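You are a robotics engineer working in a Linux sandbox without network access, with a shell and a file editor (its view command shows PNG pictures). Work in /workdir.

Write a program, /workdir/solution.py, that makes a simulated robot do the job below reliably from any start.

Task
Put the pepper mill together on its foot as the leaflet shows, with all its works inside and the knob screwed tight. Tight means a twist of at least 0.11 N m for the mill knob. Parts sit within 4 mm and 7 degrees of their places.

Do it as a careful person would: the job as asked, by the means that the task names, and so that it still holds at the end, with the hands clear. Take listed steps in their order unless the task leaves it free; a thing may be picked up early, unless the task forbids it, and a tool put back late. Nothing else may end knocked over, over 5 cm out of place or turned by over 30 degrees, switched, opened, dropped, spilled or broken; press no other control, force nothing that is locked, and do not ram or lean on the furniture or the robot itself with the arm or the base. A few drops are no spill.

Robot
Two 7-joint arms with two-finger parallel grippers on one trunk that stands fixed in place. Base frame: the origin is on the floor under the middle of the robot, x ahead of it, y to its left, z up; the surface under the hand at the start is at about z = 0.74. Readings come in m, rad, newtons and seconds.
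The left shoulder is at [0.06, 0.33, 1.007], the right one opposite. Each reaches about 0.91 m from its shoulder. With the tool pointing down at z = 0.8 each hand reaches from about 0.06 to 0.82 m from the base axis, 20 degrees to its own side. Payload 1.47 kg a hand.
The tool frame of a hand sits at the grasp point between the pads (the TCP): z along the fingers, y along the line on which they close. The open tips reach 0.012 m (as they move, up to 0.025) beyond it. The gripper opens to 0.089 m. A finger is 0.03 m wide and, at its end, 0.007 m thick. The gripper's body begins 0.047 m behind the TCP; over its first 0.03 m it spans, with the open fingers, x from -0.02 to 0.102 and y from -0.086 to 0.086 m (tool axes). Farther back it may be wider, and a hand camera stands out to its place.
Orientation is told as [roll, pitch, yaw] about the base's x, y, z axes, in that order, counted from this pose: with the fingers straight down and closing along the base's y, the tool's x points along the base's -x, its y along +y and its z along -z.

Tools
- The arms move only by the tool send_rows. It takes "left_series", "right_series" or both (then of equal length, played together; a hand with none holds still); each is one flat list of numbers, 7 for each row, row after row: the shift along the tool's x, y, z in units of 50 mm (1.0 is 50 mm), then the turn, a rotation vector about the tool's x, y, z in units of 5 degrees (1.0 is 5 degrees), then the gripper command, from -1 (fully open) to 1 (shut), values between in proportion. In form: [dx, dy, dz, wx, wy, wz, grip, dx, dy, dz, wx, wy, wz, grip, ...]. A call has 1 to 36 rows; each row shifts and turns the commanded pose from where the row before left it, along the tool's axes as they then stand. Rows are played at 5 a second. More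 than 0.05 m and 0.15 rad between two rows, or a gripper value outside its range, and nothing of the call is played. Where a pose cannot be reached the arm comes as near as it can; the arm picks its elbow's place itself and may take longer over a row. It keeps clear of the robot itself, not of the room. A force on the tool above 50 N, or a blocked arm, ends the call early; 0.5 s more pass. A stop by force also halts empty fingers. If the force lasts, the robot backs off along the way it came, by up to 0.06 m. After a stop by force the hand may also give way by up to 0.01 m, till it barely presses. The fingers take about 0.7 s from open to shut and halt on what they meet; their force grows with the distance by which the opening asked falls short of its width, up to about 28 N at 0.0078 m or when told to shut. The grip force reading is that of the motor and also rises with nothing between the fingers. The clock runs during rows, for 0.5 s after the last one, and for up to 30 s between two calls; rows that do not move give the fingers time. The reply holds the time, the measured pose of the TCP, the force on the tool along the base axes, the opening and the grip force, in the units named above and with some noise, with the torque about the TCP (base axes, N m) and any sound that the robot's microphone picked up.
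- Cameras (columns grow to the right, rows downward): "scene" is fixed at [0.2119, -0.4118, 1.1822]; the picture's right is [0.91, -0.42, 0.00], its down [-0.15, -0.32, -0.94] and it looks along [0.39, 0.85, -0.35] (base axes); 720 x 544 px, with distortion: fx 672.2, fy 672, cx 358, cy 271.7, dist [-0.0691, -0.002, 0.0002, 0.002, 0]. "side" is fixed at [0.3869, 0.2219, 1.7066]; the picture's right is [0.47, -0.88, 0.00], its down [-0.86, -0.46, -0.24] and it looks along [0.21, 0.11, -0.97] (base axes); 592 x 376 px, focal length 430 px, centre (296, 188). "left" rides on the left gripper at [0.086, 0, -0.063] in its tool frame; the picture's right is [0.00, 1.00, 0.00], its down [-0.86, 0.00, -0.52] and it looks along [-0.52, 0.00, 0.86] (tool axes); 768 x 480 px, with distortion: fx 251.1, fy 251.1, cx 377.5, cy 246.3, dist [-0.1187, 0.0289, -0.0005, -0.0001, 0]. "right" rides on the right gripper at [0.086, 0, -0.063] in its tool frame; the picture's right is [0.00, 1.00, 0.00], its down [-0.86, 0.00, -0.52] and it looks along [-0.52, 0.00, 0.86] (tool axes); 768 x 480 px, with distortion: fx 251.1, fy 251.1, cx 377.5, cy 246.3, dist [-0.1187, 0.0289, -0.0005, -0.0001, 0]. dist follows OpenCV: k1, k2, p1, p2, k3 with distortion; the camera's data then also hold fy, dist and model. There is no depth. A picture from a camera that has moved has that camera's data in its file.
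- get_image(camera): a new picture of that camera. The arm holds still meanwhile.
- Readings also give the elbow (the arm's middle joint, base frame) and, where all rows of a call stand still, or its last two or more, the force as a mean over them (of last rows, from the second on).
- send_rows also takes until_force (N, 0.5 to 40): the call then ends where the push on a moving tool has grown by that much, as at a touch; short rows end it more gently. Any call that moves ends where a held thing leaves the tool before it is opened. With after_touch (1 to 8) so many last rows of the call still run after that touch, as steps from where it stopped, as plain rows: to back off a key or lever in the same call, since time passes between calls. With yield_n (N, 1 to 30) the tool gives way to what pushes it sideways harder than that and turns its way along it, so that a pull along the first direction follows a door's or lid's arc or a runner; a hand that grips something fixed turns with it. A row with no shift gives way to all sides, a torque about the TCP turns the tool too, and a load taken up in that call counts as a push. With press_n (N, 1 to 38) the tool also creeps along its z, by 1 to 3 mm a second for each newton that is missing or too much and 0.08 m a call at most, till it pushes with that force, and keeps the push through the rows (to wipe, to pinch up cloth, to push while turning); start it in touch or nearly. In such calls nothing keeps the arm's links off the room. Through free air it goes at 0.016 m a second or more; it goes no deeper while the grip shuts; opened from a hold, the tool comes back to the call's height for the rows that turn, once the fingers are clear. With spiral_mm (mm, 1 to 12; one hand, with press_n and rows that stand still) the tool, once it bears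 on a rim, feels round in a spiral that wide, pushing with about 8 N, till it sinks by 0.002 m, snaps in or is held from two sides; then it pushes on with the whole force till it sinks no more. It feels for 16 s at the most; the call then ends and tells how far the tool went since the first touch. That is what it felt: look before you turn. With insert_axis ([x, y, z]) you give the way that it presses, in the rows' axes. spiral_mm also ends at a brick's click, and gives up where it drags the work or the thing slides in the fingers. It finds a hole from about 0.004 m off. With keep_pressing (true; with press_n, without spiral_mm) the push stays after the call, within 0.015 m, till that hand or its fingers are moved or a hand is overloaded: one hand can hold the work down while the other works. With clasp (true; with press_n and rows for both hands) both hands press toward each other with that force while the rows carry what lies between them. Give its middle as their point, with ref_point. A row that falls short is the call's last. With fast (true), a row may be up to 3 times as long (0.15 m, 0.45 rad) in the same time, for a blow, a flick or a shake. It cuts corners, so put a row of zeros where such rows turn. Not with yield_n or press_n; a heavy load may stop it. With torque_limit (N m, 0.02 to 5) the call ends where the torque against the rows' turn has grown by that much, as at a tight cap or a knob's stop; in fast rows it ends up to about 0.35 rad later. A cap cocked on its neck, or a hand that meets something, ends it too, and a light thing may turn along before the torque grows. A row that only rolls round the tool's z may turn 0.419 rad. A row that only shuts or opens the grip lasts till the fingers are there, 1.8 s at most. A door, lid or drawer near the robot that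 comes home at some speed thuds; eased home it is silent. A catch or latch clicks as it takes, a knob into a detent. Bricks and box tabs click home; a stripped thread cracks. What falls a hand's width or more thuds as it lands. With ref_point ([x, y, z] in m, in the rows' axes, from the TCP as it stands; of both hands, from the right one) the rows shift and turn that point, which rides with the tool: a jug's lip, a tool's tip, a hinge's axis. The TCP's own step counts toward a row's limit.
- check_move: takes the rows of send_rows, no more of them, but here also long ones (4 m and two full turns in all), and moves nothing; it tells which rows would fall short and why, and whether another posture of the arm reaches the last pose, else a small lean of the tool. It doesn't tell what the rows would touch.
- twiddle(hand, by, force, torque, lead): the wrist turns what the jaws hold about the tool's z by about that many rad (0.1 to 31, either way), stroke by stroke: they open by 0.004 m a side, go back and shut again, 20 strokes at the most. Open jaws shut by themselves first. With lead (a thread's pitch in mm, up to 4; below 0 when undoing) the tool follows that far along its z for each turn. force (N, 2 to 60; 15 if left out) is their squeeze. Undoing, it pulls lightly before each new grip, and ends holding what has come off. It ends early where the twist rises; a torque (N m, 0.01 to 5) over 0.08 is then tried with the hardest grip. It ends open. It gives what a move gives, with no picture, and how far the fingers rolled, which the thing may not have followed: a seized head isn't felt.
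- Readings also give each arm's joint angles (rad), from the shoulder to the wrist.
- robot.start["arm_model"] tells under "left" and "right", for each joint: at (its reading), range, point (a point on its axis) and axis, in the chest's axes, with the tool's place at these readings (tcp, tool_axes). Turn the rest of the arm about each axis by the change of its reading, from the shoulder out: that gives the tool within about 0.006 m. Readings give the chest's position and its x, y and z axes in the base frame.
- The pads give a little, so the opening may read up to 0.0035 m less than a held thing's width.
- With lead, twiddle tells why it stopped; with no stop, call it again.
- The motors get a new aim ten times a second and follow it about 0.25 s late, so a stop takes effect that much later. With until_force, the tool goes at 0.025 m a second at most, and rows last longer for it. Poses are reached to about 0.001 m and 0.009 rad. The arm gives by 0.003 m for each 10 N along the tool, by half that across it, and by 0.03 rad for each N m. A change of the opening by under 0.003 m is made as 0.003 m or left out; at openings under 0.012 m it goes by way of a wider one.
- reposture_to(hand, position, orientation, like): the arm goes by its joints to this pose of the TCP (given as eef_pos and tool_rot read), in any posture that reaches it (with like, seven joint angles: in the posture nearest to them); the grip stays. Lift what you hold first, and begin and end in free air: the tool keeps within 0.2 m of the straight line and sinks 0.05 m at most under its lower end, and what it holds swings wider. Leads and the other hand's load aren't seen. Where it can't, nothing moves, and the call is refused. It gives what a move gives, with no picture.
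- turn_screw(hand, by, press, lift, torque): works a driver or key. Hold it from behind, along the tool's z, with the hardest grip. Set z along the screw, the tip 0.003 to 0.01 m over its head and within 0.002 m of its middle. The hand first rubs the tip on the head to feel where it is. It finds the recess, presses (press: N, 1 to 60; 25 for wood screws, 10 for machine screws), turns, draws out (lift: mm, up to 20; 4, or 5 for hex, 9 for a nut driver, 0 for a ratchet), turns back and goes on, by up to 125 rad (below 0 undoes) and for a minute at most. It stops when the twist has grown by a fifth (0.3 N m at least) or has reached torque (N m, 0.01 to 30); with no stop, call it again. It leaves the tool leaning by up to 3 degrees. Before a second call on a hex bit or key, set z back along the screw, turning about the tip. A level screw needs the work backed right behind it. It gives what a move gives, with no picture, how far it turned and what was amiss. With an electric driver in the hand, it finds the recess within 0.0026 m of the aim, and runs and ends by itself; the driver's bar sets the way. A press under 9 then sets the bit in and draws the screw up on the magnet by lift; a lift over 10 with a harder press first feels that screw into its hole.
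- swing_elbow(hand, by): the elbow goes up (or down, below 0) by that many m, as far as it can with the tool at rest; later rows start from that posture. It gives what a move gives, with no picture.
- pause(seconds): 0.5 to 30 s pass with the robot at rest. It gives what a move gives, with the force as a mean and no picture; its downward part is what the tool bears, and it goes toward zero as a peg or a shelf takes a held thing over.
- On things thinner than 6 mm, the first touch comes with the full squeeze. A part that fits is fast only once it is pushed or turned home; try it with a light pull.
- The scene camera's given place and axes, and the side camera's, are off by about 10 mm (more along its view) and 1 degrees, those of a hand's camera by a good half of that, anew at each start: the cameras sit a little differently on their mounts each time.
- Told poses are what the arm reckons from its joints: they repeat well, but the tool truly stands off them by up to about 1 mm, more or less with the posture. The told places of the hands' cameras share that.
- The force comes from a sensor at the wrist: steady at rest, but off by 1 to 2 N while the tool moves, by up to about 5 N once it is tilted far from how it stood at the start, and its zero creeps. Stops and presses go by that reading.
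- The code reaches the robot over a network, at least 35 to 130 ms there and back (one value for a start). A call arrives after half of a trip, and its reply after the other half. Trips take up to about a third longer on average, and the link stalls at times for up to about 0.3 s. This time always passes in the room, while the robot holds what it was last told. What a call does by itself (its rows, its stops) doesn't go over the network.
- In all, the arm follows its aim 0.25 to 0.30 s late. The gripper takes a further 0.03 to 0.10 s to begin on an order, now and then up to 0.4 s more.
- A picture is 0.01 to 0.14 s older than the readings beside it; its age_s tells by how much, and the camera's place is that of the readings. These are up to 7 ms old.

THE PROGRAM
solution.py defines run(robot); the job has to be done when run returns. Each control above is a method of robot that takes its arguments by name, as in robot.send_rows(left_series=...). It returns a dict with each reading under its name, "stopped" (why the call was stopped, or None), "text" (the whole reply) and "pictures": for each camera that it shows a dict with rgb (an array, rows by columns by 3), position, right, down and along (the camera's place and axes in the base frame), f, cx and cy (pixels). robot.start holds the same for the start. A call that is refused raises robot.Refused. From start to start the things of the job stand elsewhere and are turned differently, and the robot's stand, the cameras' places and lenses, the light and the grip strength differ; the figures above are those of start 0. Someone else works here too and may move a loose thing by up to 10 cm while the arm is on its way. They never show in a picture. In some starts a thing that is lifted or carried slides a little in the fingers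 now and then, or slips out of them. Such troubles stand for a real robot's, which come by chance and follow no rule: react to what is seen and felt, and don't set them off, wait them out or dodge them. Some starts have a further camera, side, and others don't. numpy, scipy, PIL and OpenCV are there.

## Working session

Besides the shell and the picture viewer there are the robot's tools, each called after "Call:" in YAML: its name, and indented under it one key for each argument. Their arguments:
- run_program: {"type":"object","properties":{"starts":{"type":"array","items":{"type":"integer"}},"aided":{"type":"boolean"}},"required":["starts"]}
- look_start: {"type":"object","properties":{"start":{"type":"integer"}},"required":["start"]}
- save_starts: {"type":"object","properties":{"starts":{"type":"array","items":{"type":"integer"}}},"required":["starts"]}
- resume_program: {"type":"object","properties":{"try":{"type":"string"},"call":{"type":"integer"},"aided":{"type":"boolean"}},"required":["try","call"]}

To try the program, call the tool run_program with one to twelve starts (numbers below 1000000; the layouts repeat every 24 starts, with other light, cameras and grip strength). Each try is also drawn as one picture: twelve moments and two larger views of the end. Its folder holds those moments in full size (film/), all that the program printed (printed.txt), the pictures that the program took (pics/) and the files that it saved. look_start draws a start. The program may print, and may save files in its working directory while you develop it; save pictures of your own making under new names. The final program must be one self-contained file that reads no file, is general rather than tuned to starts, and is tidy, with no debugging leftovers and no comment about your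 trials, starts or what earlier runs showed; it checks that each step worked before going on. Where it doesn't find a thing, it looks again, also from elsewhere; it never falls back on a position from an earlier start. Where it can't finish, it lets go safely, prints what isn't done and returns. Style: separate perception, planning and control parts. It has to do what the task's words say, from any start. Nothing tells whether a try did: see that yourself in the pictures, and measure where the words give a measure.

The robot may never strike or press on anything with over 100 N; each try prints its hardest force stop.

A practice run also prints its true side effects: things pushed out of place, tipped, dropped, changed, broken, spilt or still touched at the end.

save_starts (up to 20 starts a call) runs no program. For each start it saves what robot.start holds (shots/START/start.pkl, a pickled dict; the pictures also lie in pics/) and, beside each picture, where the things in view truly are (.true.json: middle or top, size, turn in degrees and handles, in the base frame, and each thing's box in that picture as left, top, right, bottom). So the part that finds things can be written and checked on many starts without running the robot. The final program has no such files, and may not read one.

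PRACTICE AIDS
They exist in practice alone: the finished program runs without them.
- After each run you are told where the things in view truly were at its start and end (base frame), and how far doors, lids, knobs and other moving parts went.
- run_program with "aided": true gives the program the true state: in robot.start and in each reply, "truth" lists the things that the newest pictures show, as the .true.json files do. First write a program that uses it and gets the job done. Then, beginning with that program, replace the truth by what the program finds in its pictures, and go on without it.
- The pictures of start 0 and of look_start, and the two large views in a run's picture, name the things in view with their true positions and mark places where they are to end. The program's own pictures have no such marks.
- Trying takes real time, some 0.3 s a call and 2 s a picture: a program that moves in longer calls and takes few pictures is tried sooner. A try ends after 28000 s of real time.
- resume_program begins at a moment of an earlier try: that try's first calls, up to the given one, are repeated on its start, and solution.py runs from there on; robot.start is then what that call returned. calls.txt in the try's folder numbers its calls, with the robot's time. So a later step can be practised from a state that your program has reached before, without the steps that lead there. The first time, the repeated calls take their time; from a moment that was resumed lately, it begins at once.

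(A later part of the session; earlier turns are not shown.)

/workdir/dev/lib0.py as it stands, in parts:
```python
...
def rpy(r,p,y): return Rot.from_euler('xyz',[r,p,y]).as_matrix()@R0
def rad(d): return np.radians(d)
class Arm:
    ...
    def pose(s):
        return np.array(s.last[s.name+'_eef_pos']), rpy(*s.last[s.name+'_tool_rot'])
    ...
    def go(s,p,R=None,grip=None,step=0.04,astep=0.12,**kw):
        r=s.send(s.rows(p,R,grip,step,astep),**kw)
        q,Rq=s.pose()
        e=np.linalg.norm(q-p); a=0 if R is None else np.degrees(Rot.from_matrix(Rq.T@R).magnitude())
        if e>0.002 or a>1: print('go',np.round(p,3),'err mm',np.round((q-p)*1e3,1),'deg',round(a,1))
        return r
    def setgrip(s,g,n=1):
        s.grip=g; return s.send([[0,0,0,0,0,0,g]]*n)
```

View /workdir/dev/m1.png

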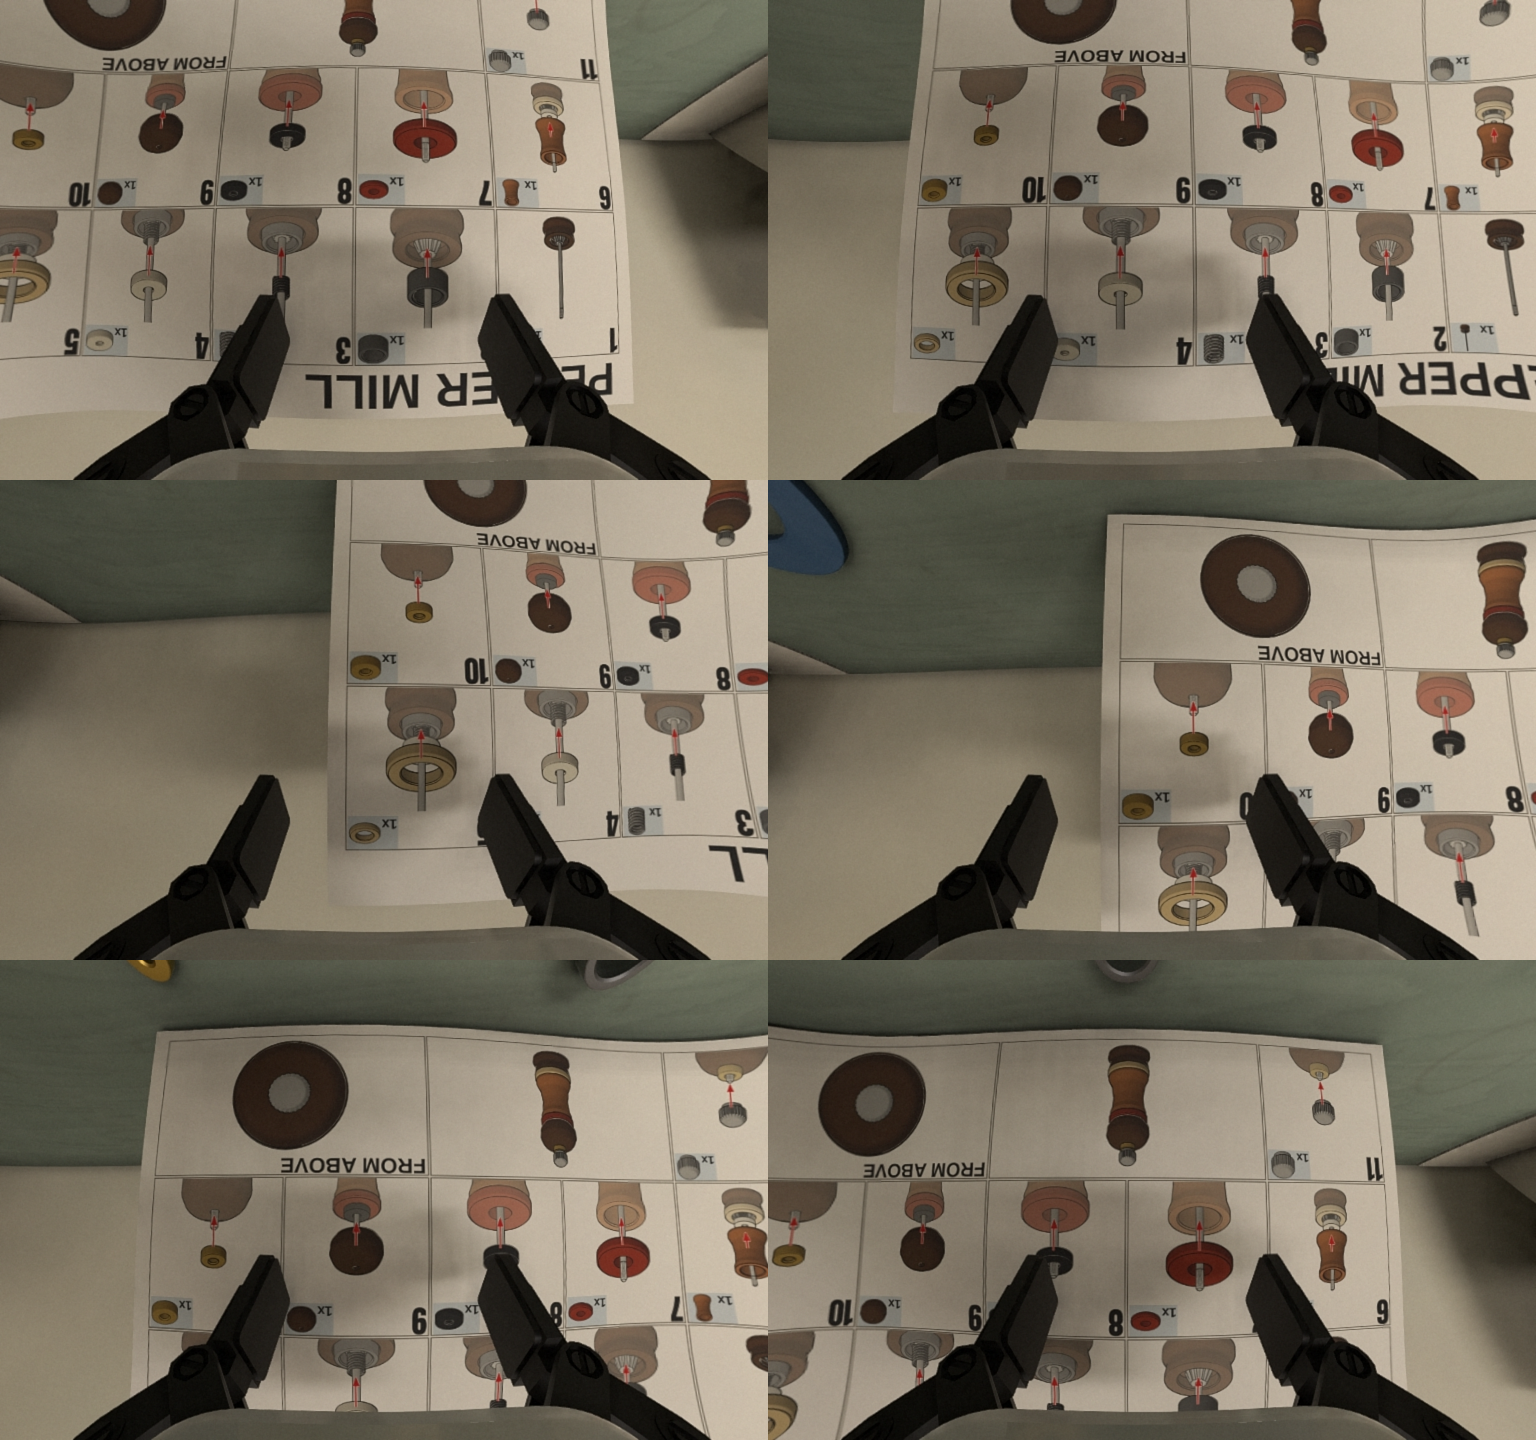

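```bash
cd /workdir; cat > /tmp/a.py <<'E'
import cv2,numpy as np,glob
def crop(n,x,y,w=130,h=150):
    im=cv2.imread(f'runs/003_start1/pics/{n}_left.png')
    c=im[y-h//2:y+h//2,x-w//2:x+w//2][::-1,::-1]
    c=np.clip(c*1.5,0,255).astype(np.uint8)
    return cv2.resize(c,None,fx=3,fy=3,interpolation=cv2.INTER_CUBIC)
a=[crop('004',560,275),crop('004',427,275),crop('007',497,265),crop('007',352,275)]
b=[crop('009',420,275),crop('016',565,280),crop('016',432,285),crop('004',290,130)]
c=[crop('013',356,280),crop('011',425,245),crop('016',552,140),crop('016',360,145)]
cv2.imwrite('dev/m1.png',np.vstack([np.hstack(k) for k in (a,b,c)]))
E
python3 /tmp/a.py
```

```text
(no output)
```

View /workdir/dev/m1.png

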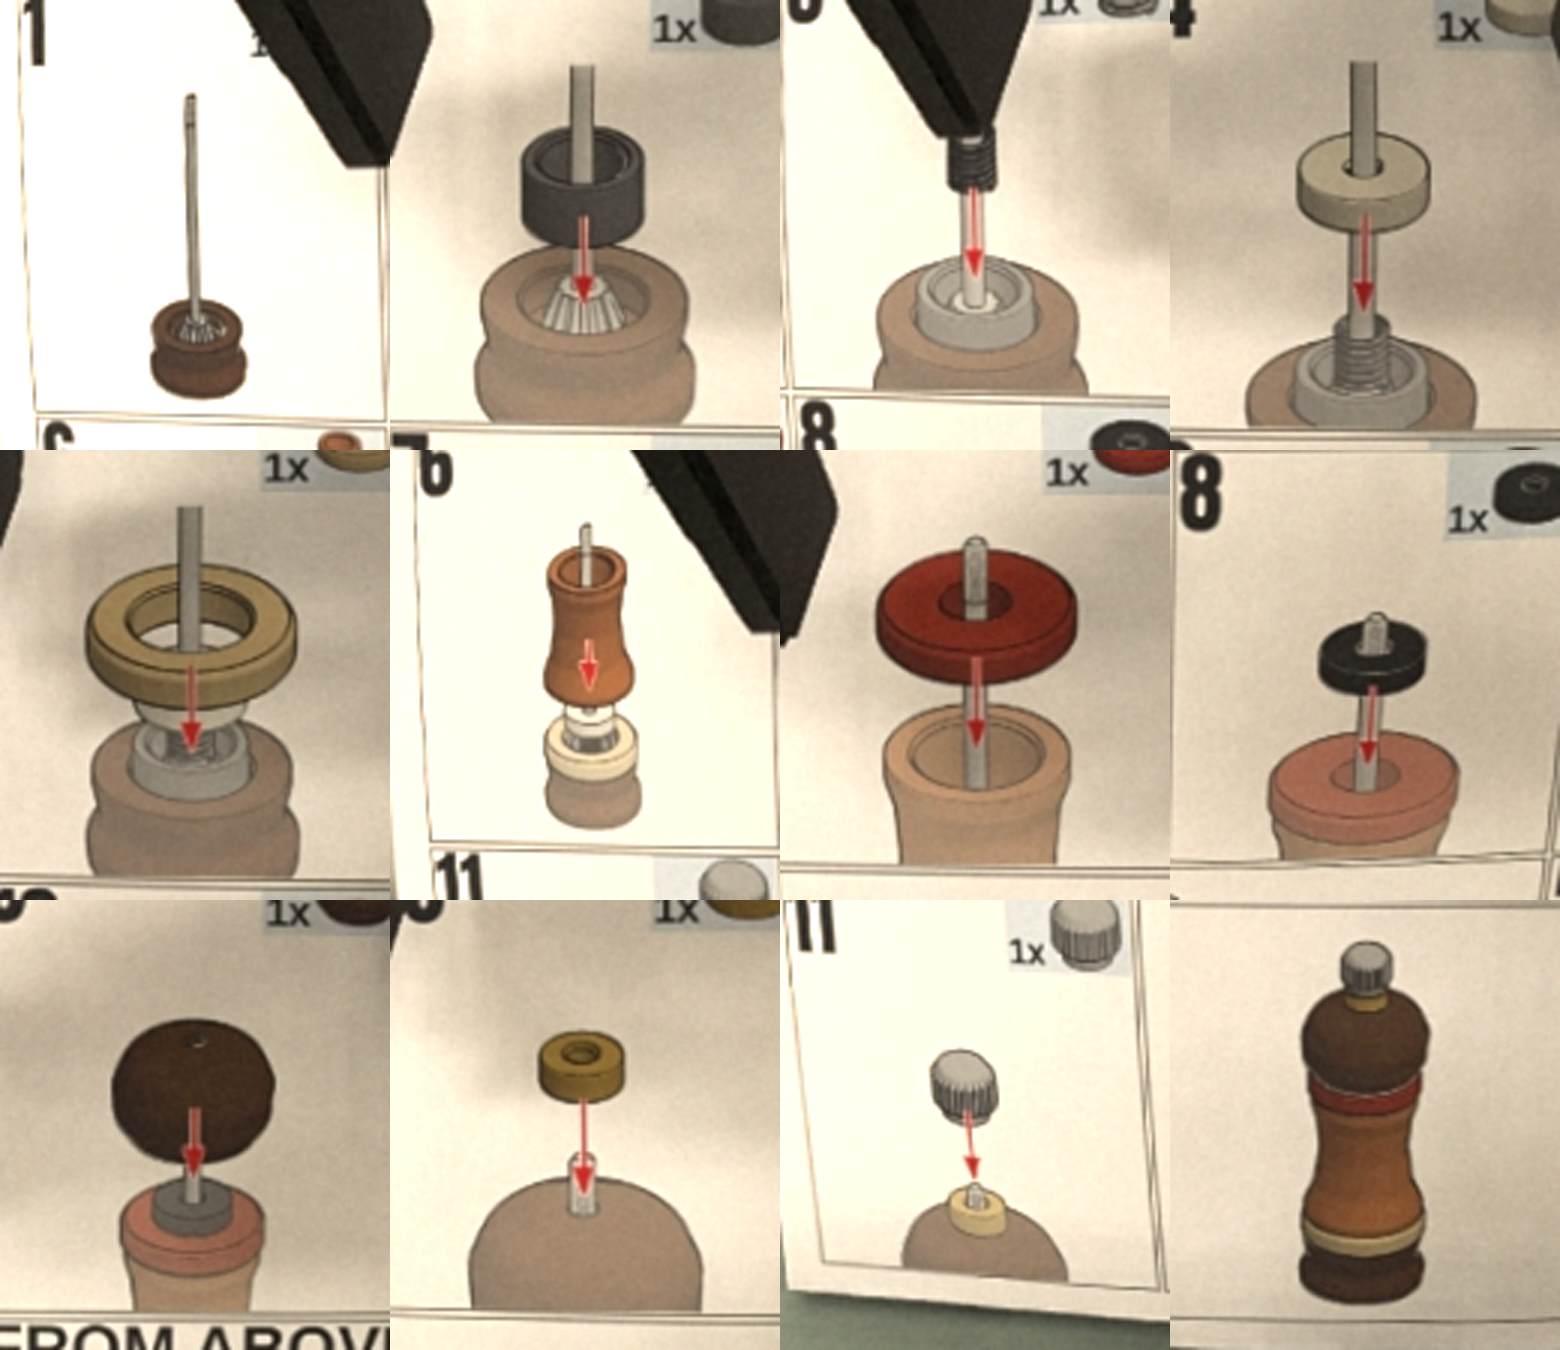

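```bash
cd /workdir; cat dev/lib0.py > solution.py; cat >> solution.py <<'E'
LOG=[]
def snap(robot,A,tag):
    r=robot.get_image(camera=A.name)
    LOG.append(dict(tag=tag,pic=r['pictures'][A.name],pose=A.pose(),arm=A.name,read={k:v for k,v in A.last.items() if k not in('pictures','text')}))
def run(robot):
    L=Arm(robot,'left'); Rr=Arm(robot,'right')
    T={t['name']:np.array(t['centre']) for t in robot.start['truth']}
    print(T)
    for name in ['mill head','mill collar','maple band','shaft guide','drive disc','mill spring','brass spacer','ring burr','mill knob','mill barrel']:
        c=T[name]
        yaw=rad(30) if name not in('mill collar','maple band','mill head') else rad(0)
        yaw=rad(-30) if name in('mill collar','maple band','mill head','mill knob','ring burr') else rad(10)
        R=rpy(0,0,yaw)
        top=2*c[2]-0.74
        L.go([c[0],c[1],0.97],R)
        L.go([c[0],c[1],top+0.016],R); snap(robot,L,name+' near')
        L.go([c[0],c[1],0.97],R)
    c=T['mill foot']
    R=rpy(0,0,rad(-10))
    L.go([c[0]+0.07,c[1],0.97],R);L.go([c[0]+0.04,c[1],0.92],R); snap(robot,L,'foot top')
    L.go([c[0]+0.04,c[1],0.97],R);L.go([c[0]-0.07,c[1],0.97],R)
    L.go([c[0]-0.07,c[1],0.80],R); snap(robot,L,'foot low')
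    L.go([c[0]-0.07,c[1],0.97],R)
    pickle.dump(LOG,open('log.pkl','wb'))
E
```

```text
(no output)
```

Call:
run_program:
  starts: [1]
  aided: true

```text
start 1: the program ran to its end; ended at 59 s after 48 calls; force stops 0; side effects: none; picture: runs/004_start1/film.png
truly, at the start (base frame, m): mill foot middle [0.532, 0.23, 0.827], turned 71.0 degrees; ring burr middle [0.722, 0.357, 0.749], turned -155.0 degrees; mill spring middle [0.59, 0.01, 0.748], turned 41.0 degrees; shaft guide middle [0.581, 0.08, 0.744], turned 31.0 degrees; maple band middle [0.626, 0.288, 0.746], turned -43.0 degrees; mill barrel middle [0.529, -0.016, 0.775], turned 94.0 degrees; mill collar middle [0.537, 0.335, 0.748], turned -92.0 degrees; drive disc middle [0.665, 0.161, 0.744], turned -91.0 degrees; mill head middle [0.575, 0.435, 0.759], turned -138.0 degrees; brass spacer middle [0.729, 0.134, 0.744], turned 134.0 degrees; mill knob middle [0.712, 0.589, 0.75], turned -117.0 degrees; cork collar middle [0.58, -0.118, 0.744], turned -90.0 degrees; clamp knob middle [0.555, -0.21, 0.749], turned -90.0 degrees; rim pad middle [0.73, -0.128, 0.744], turned -90.0 degrees; clamp knob middle [0.555, -0.276, 0.749], turned -90.0 degrees; tea light holder middle [0.61, 0.667, 0.749], turned -90.0 degrees
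truly, at the end (base frame, m): mill foot middle [0.532, 0.23, 0.827], turned 71.0 degrees; ring burr middle [0.722, 0.357, 0.749], turned -155.0 degrees; mill spring middle [0.59, 0.01, 0.748], turned 41.0 degrees; shaft guide middle [0.581, 0.08, 0.744], turned 31.0 degrees; maple band middle [0.626, 0.288, 0.746], turned -43.0 degrees; mill barrel middle [0.529, -0.016, 0.775], turned 94.0 degrees; mill collar middle [0.537, 0.335, 0.748], turned -92.0 degrees; drive disc middle [0.665, 0.161, 0.744], turned -91.0 degrees; mill head middle [0.575, 0.435, 0.759], turned -138.0 degrees; brass spacer middle [0.729, 0.134, 0.744], turned 134.0 degrees; mill knob middle [0.712, 0.589, 0.75], turned -117.0 degrees; cork collar middle [0.58, -0.118, 0.744], turned -90.0 degrees; clamp knob middle [0.555, -0.21, 0.749], turned -90.0 degrees; rim pad middle [0.73, -0.128, 0.744], turned -90.0 degrees; clamp knob middle [0.555, -0.276, 0.749], turned -90.0 degrees; pepper mill leaflet middle [0.83, 0.314, 0.887], turned -91.0 degrees
truly, parts that move: gift box inner wall turns from 90 (shut) to 0 (open) degrees: 0 at the start, 0 to 0 on the way, 0 at the end; gift box wall top turns from 90 (shut) to 0 (open) degrees: -0 at the start, -0 to -0 on the way, -0 at the end; gift box front wall turns from 90 (shut) to 0 (open) degrees: -0 at the start, -0 to -0 on the way, -0 at the end
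{'mill foot': array([0.532, 0.23 , 0.827]), 'ring burr': array([0.722, 0.357, 0.749]), 'mill spring': array([0.59 , 0.01 , 0.748]), 'shaft guide': array([0.581, 0.08 , 0.744]), 'maple band': array([0.626, 0.288, 0.746]), 'mill barrel': array([ 0.529, -0.016,  0.775]), 'mill collar': array([0.537, 0.335, 0.748]), 'drive disc': array([0.665, 0.161, 0.744]), 'mill head': array([0.575, 0.435, 0.759]), 'brass spacer': array([0.729, 0.134, 0.744]), 'mill knob': array([0.712, 0.589, 0.75 ]), 'cork collar': array([ 0.58 , -0.118,  0.744]), 'clamp knob': array([ 0.555, -0.276,  0.749]), 'rim pad': array([ 0.73 , -0.128,  0.744]), 'tea light holder': array([0.61 , 0.667, 0.749])}
go [0.581 0.08  0.97 ] err mm [ 9.8 46.3  0.6] deg 8.8
go [0.581 0.08  0.764] err mm [  9.5  42.  194.9] deg 8.3
go [0.581 0.08  0.97 ] err mm [  9.5  42.  -11.2] deg 8.3
go [0.665 0.161 0.764] err mm [ -0.2   0.4 123.1] deg 0.3
go [0.59 0.01 0.97] err mm [ 63.2 129.3  -0.2] deg 0.3
go [0.59  0.01  0.772] err mm [ 57.3 115.9 177.7] deg 0.8
go [0.59 0.01 0.97] err mm [ 55.3 112.9 -20.1] deg 0.9
go [0.729 0.134 0.97 ] err mm [-83.7 -11.2 -20.1] deg 0.9
go [0.729 0.134 0.764] err mm [-83.3 -10.9 184.1] deg 0.9
go [0.729 0.134 0.97 ] err mm [-83.4 -10.9 -22.2] deg 0.9
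go [0.722 0.357 0.97 ] err mm [ 0.7 -2.3 -0.5] deg 0.3
go [0.712 0.589 0.97 ] err mm [  0.8 -39.8   0.5] deg 0.2
go [0.712 0.589 0.97 ] err mm [ -1.   -0.3 -39. ] deg 0.4
go [ 0.529 -0.016  0.97 ] err mm [ 48.9 159.9 -11.6] deg 10.5
go [ 0.529 -0.016  0.826] err mm [ 43.1 142.5 117.6] deg 9.4
go [ 0.529 -0.016  0.97 ] err mm [ 43.1 142.6 -26.3] deg 9.5
```

```bash
cd /workdir; ls runs/004_start1; cat > /tmp/a.py <<'E'
import cv2,numpy as np,pickle
L=pickle.load(open('runs/004_start1/log.pkl','rb'))
print([l['tag'] for l in L])
ims=[l['pic']['rgb'][:,:,::-1] for l in L if l['tag'].split(' near')[0] in('mill head','mill collar','ring burr','mill knob','foot top','foot low')]
cv2.imwrite('dev/m1.png',np.vstack([np.hstack(ims[i*2:i*2+2]) for i in range(3)]))
E
python3 /tmp/a.py
```

```text
calls.txt
film
film.png
log.pkl
pics
printed.txt
solution.py
['mill head near', 'mill collar near', 'maple band near', 'shaft guide near', 'drive disc near', 'mill spring near', 'brass spacer near', 'ring burr near', 'mill knob near', 'mill barrel near', 'foot top', 'foot low']
```

View /workdir/dev/m1.png

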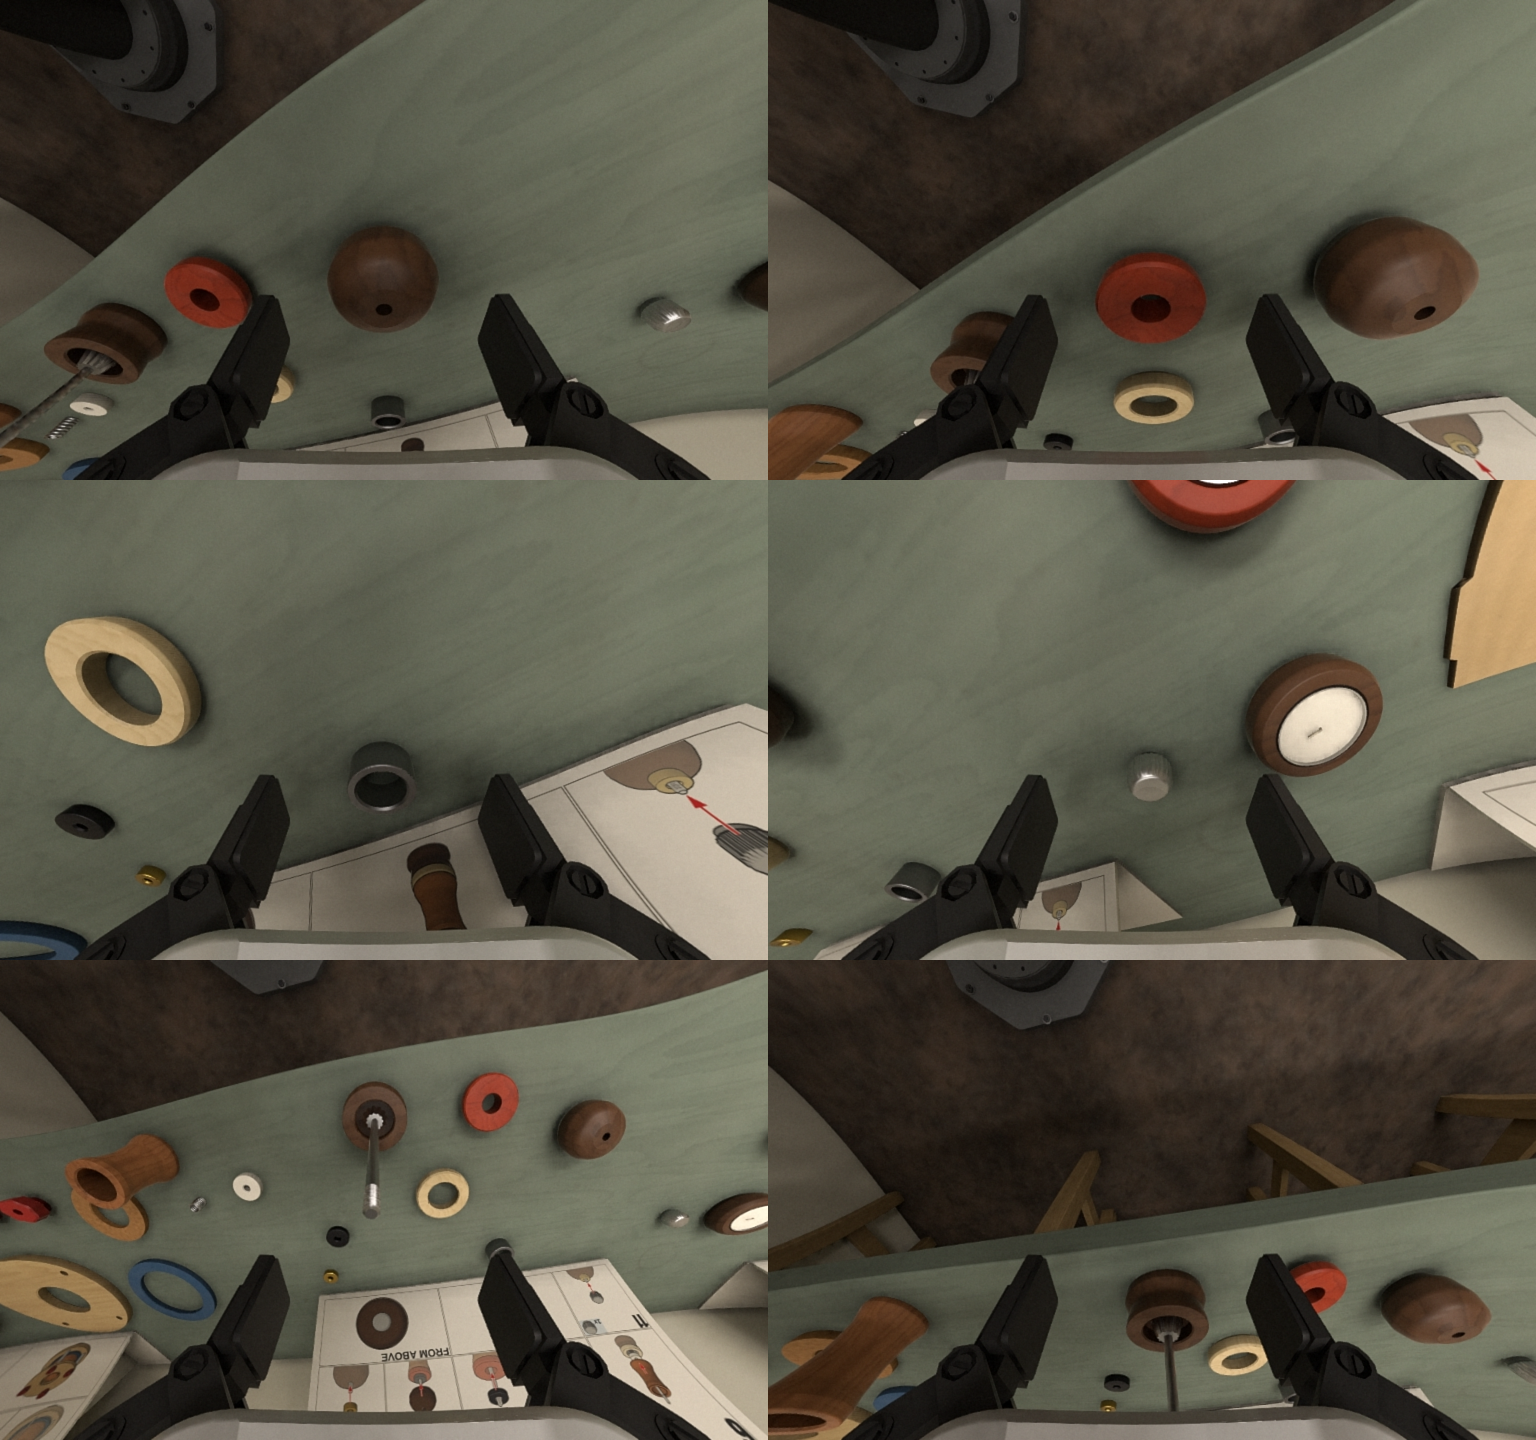

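```bash
cd /workdir; cat >> dev/lib0.py <<'E'
LOG=[]
def snap(robot,A,tag,cam=None):
    cam=cam or A.name
    r=robot.get_image(camera=cam)
    LOG.append(dict(tag=tag,pic=r['pictures'][cam],pose=A.pose(),arm=A.name,truth=r.get('truth'),read={k:v for k,v in A.last.items() if k not in('pictures','text')}))
    pickle.dump(LOG,open('log.pkl','wb'))
    return r
E
cat dev/lib0.py > solution.py; cat >> solution.py <<'E'
def run(robot):
    L=Arm(robot,'left'); Rr=Arm(robot,'right')
    T={t['name']:np.array(t['centre']) for t in robot.start['truth']}
    Rr.go([0.45,-0.2,1.05],rpy(0,0,rad(30)))
    L.go([0.45,0.2,1.0],rpy(0,0,0))
    Rr.go([0.43,-0.06,1.08],rpy(0,rad(-59),rad(90)))
    snap(robot,Rr,'grip open')
    L.setgrip(1,3); Rr.last=L.last
    snap(robot,Rr,'grip shut')
    L.go([0.45,0.2,1.0],rpy(0,0,rad(-90))); Rr.last=L.last
    snap(robot,Rr,'grip shut front')
    for g in (0.6,0.2,-0.2,-0.6,-1):
        L.setgrip(g,3); Rr.last=L.last
        print(g,L.last['left_finger_gap'])
        snap(robot,Rr,'grip front %g'%g)
        snap(robot,L,'own %g'%g)
    Rr.go([0.35,-0.35,1.05],rpy(0,0,rad(30)))
    L.last=Rr.last
    for name in ['maple band','shaft guide','drive disc','mill spring','brass spacer','mill barrel']:
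        c=T[name]
        yaw=rad(-70) if name!='brass spacer' else rad(-40)
        if name=='maple band': yaw=rad(-30)
        if name in('shaft guide','mill spring'): yaw=rad(-100)
        R=rpy(0,0,yaw)
        top=2*c[2]-0.74
        d=-R[:,0]*0.03
        L.go([c[0]+d[0],c[1]+d[1],0.97],R)
        L.go([c[0]+d[0],c[1]+d[1],max(top+0.016,0.83 if name in('mill spring',) else 0)],R); snap(robot,L,name+' near')
        L.go([c[0]+d[0],c[1]+d[1],0.97],R)
E
```

```text
(no output)
```

Call:
run_program:
  starts: [1]
  aided: true

```text
start 1: the program ran to its end; ended at 57 s after 48 calls; force stops 0; side effects: none; picture: runs/005_start1/film.png
truly, at the start (base frame, m): mill foot middle [0.532, 0.23, 0.827], turned 71.0 degrees; ring burr middle [0.722, 0.357, 0.749], turned -155.0 degrees; mill spring middle [0.59, 0.01, 0.748], turned 41.0 degrees; shaft guide middle [0.581, 0.08, 0.744], turned 31.0 degrees; maple band middle [0.626, 0.288, 0.746], turned -43.0 degrees; mill barrel middle [0.529, -0.016, 0.775], turned 94.0 degrees; mill collar middle [0.537, 0.335, 0.748], turned -92.0 degrees; drive disc middle [0.665, 0.161, 0.744], turned -91.0 degrees; mill head middle [0.575, 0.435, 0.759], turned -138.0 degrees; brass spacer middle [0.729, 0.134, 0.744], turned 134.0 degrees; mill knob middle [0.712, 0.589, 0.75], turned -117.0 degrees; cork collar middle [0.58, -0.118, 0.744], turned -90.0 degrees; clamp knob middle [0.555, -0.21, 0.749], turned -90.0 degrees; rim pad middle [0.73, -0.128, 0.744], turned -90.0 degrees; clamp knob middle [0.555, -0.276, 0.749], turned -90.0 degrees; tea light holder middle [0.61, 0.667, 0.749], turned -90.0 degrees
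truly, at the end (base frame, m): mill foot middle [0.532, 0.23, 0.827], turned 71.0 degrees; ring burr middle [0.722, 0.357, 0.749], turned -155.0 degrees; mill spring middle [0.59, 0.01, 0.748], turned 41.0 degrees; shaft guide middle [0.581, 0.08, 0.744], turned 31.0 degrees; maple band middle [0.626, 0.288, 0.746], turned -43.0 degrees; mill barrel middle [0.529, -0.016, 0.775], turned 94.0 degrees; mill collar middle [0.537, 0.335, 0.748], turned -92.0 degrees; drive disc middle [0.665, 0.161, 0.744], turned -91.0 degrees; mill head middle [0.575, 0.435, 0.759], turned -138.0 degrees; brass spacer middle [0.729, 0.134, 0.744], turned 134.0 degrees; mill knob middle [0.712, 0.589, 0.75], turned -117.0 degrees; cork collar middle [0.58, -0.118, 0.744], turned -90.0 degrees; clamp knob middle [0.555, -0.21, 0.749], turned -90.0 degrees; rim pad middle [0.73, -0.128, 0.744], turned -90.0 degrees; clamp knob middle [0.555, -0.276, 0.749], turned -90.0 degrees; clamp ring middle [0.715, -0.323, 0.746], turned -90.0 degrees
go [ 0.43 -0.06  1.08] err mm [  3.  -26.7  -4.7] deg 17.6
0.6 0.0181
0.2 0.0359
-0.2 0.0529
-0.6 0.0707
-1 0.0888
go [0.752 0.115 0.97 ] err mm [-51. -41.   0.] deg 18.0
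go [0.752 0.115 0.97 ] err mm [  -2.1    1.2 -150. ] deg 0.3
go [ 0.539 -0.044  0.97 ] err mm [-0.8 -1.8 -0.5] deg 0.2
go [ 0.539 -0.044  0.97 ] err mm [-0.6 -0.1 -2.2] deg 0.5
```

```bash
cd /workdir; cat > /tmp/a.py <<'E'
import cv2,numpy as np,pickle,glob
L=pickle.load(open(sorted(glob.glob('runs/*/log.pkl'))[-1],'rb'))
ims=[np.clip(l['pic']['rgb'][::-1,::-1,::-1]*1.4,0,255).astype(np.uint8) for l in L if l['tag'] in('grip open','grip shut','grip shut front','grip front -1')]
cv2.imwrite('dev/m1.png',np.vstack([np.hstack(ims[i*2:i*2+2]) for i in range(2)]))
E
python3 /tmp/a.py
```

```text
(no output)
```

View /workdir/dev/m1.png

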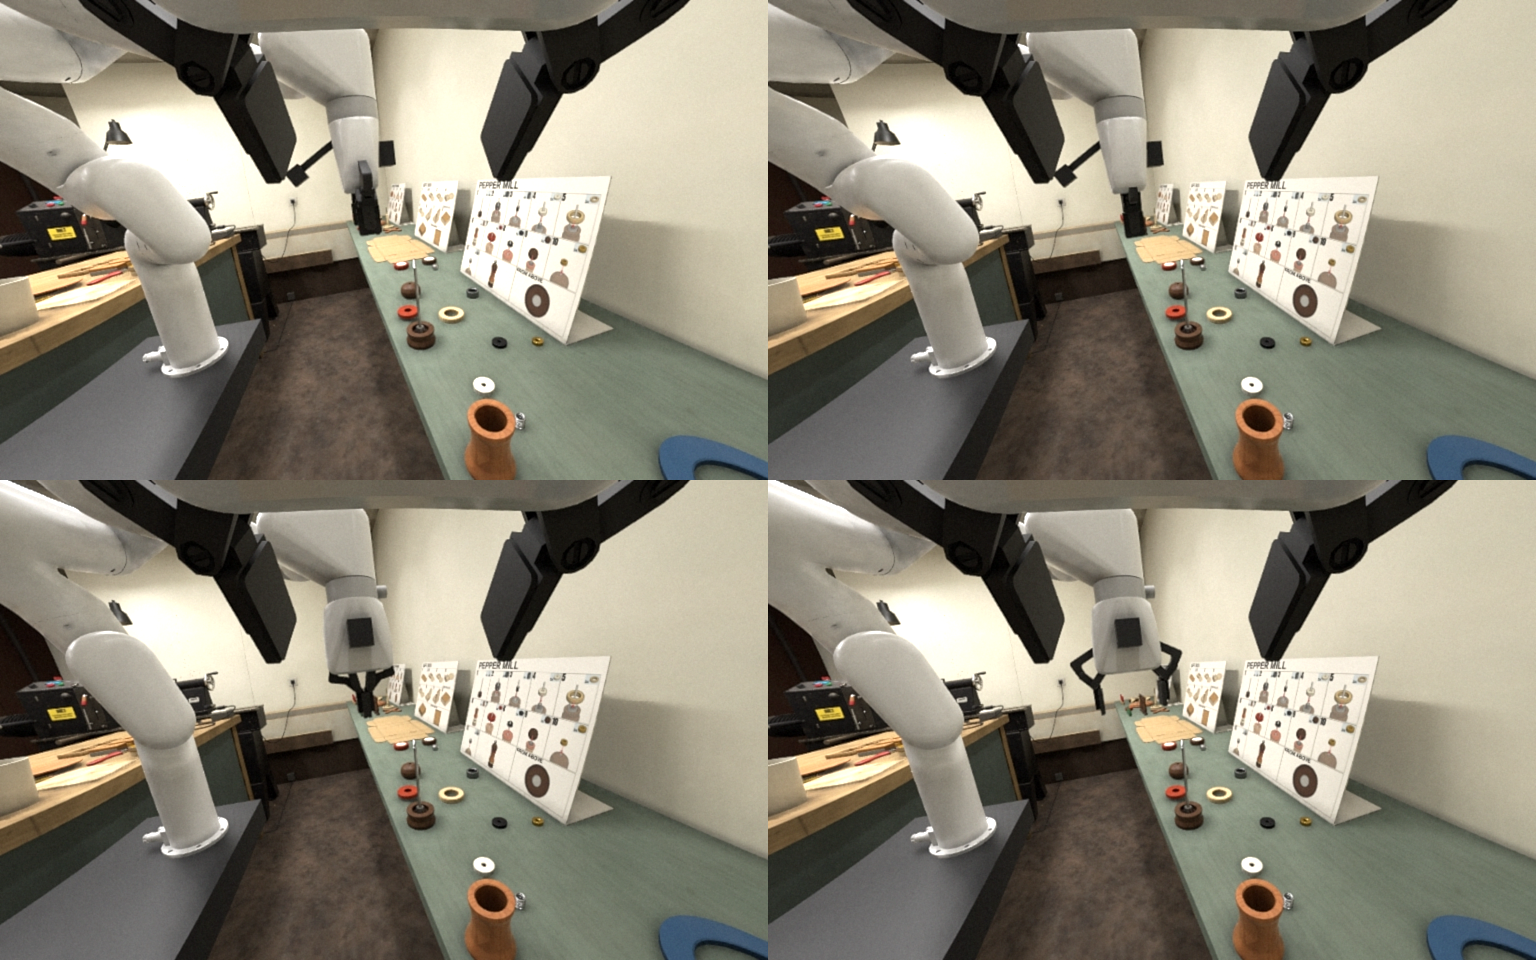

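```bash
cd /workdir; cat > dev/u.py <<'E'
import cv2,numpy as np,pickle,glob,json
from scipy.spatial.transform import Rotation as Rot
R0=np.diag([-1.,1.,-1.])
def rpy(r,p,y): return Rot.from_euler('xyz',[r,p,y]).as_matrix()@R0
def proj(pic,P):
    P=np.asarray(P,float); M=np.array([pic['right'],pic['down'],pic['along']])
    q=(P-np.array(pic['position']))@M.T
    x=q[...,0]/q[...,2]; y=q[...,1]/q[...,2]
    k1,k2,p1,p2,k3=pic.get('dist',[0]*5); r2=x*x+y*y; d=1+r2*(k1+r2*(k2+r2*k3))
    u=x*d+2*p1*x*y+p2*(r2+2*x*x); v=y*d+p1*(r2+2*y*y)+2*p2*x*y
    return np.stack([pic['cx']+pic['f']*u,pic['cy']+pic.get('fy',pic['f'])*v],-1)
def rect(pic,o,a,b,ra,rb,s=4,grid=10,gain=1.3):
    A,B=np.meshgrid(np.arange(ra[0]*s,ra[1]*s)/s,np.arange(rb[0]*s,rb[1]*s)/s)
    P=o+A[...,None]*a*1e-3+B[...,None]*b*1e-3
    uv=proj(pic,P).astype(np.float32)
    im=cv2.remap(pic['rgb'][:,:,::-1].copy(),uv[...,0],uv[...,1],cv2.INTER_CUBIC)
    im=np.clip(im*gain,0,255).astype(np.uint8); ov=im.copy()
    if grid:
      for g in range(-300,300,grid):
        c=(0,0,255) if g%50==0 else (255,200,0)
        if ra[0]<=g<ra[1]: cv2.line(ov,((g-ra[0])*s,0),((g-ra[0])*s,9999),c,1)
        if rb[0]<=g<rb[1]: cv2.line(ov,(0,(g-rb[0])*s),(9999,(g-rb[0])*s),c,1)
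      im=cv2.addWeighted(im,.65,ov,.35,0)
      for g in range(-300,300,grid*2):
        if ra[0]<=g<ra[1]: cv2.putText(im,str(g),((g-ra[0])*s,12),0,.4,(0,0,255))
        if rb[0]<=g<rb[1]: cv2.putText(im,str(g),(0,(g-rb[0])*s),0,.4,(0,0,255))
    return im
def tile(ims,n):
    h=max(i.shape[0] for i in ims); w=max(i.shape[1] for i in ims)
    ims=[cv2.copyMakeBorder(i,0,h-i.shape[0],0,w-i.shape[1],0) for i in ims]
    while len(ims)%n: ims.append(np.zeros_like(ims[0]))
    return np.vstack([np.hstack(ims[i:i+n]) for i in range(0,len(ims),n)])
E
cat > /tmp/a.py <<'E'
import sys; sys.path.insert(0,'dev')
from u import *
L={l['tag']:l for l in pickle.load(open('runs/005_start1/log.pkl','rb'))}
ims=[]
for t,ax in (('grip shut',0),('grip front -1',1)):
    l=L[t]; p=np.array(l['read']['left_eef_pos']); R=rpy(*l['read']['left_tool_rot'])
    ims.append(rect(l['pic'],p,R[:,ax],R[:,2],(-100,120),(-260,40),s=3,gain=1.1))
cv2.imwrite('dev/m1.png',tile(ims,2))
E
python3 /tmp/a.py
```

```text
(no output)
```

View /workdir/dev/m1.png

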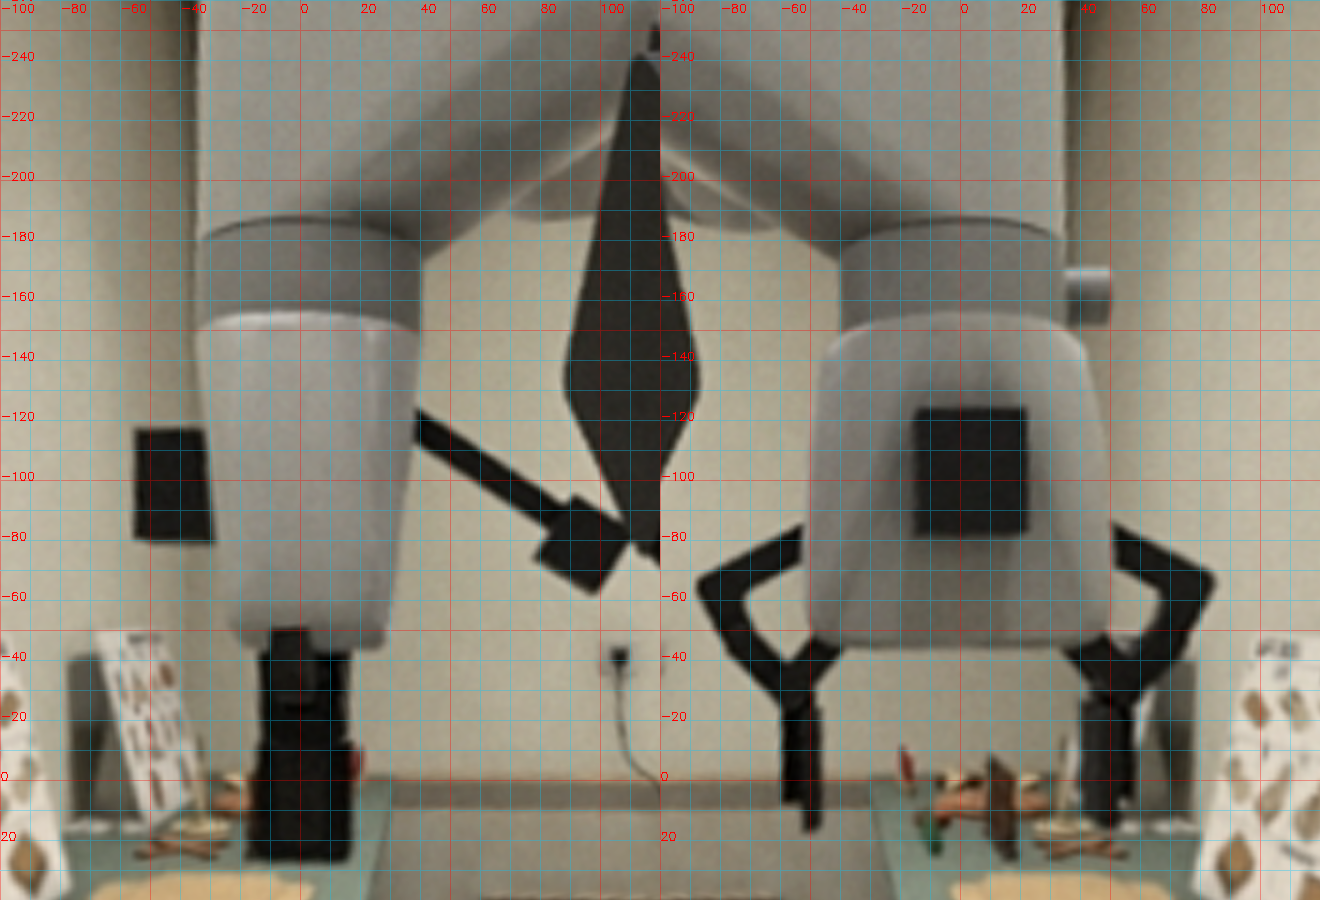

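```bash
cd /workdir; cat > /tmp/a.py <<'E'
import sys; sys.path.insert(0,'dev')
from u import *
T={'mill foot':[0.532,0.23,0.76],'ring burr':[0.722,0.357,0.749],'mill spring':[0.59,0.01,0.748],'shaft guide':[0.581,0.08,0.744],'maple band':[0.626,0.288,0.746],'mill barrel':[0.529,-0.016,0.775],'mill collar':[0.537,0.335,0.748],'drive disc':[0.665,0.161,0.744],'mill head':[0.575,0.435,0.759],'brass spacer':[0.729,0.134,0.744],'mill knob':[0.712,0.589,0.75]}
L=pickle.load(open('runs/005_start1/log.pkl','rb'))+pickle.load(open('runs/004_start1/log.pkl','rb'))
ims=[]
T['tip']=[0.532,0.23,0.905]
for n,c in T.items():
    best=None
    for l in L:
        p=l['pic']; uv=proj(p,c); d=np.linalg.norm(np.array(c)-p['position'])
        if (np.array(c)-p['position'])@p['along']>0.6*d and 150<uv[0]<620 and 40<uv[1]<340 and (best is None or d<best[0]): best=(d,p,uv)
    d,p,uv=best; r=int((0.048 if n in('mill foot','maple band','mill barrel','mill collar','mill head') else 0.028)*251/d*1.2)
    im=cv2.getRectSubPix(p['rgb'][:,:,::-1].copy(),(2*r,2*r),tuple(uv))[::-1,::-1]
    ims.append(cv2.resize(np.clip(im*1.6,0,255).astype(np.uint8),(350,350),interpolation=cv2.INTER_CUBIC))
cv2.imwrite('dev/m1.png',tile(ims,4))
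E
python3 /tmp/a.py
```

```text
(no output)
```

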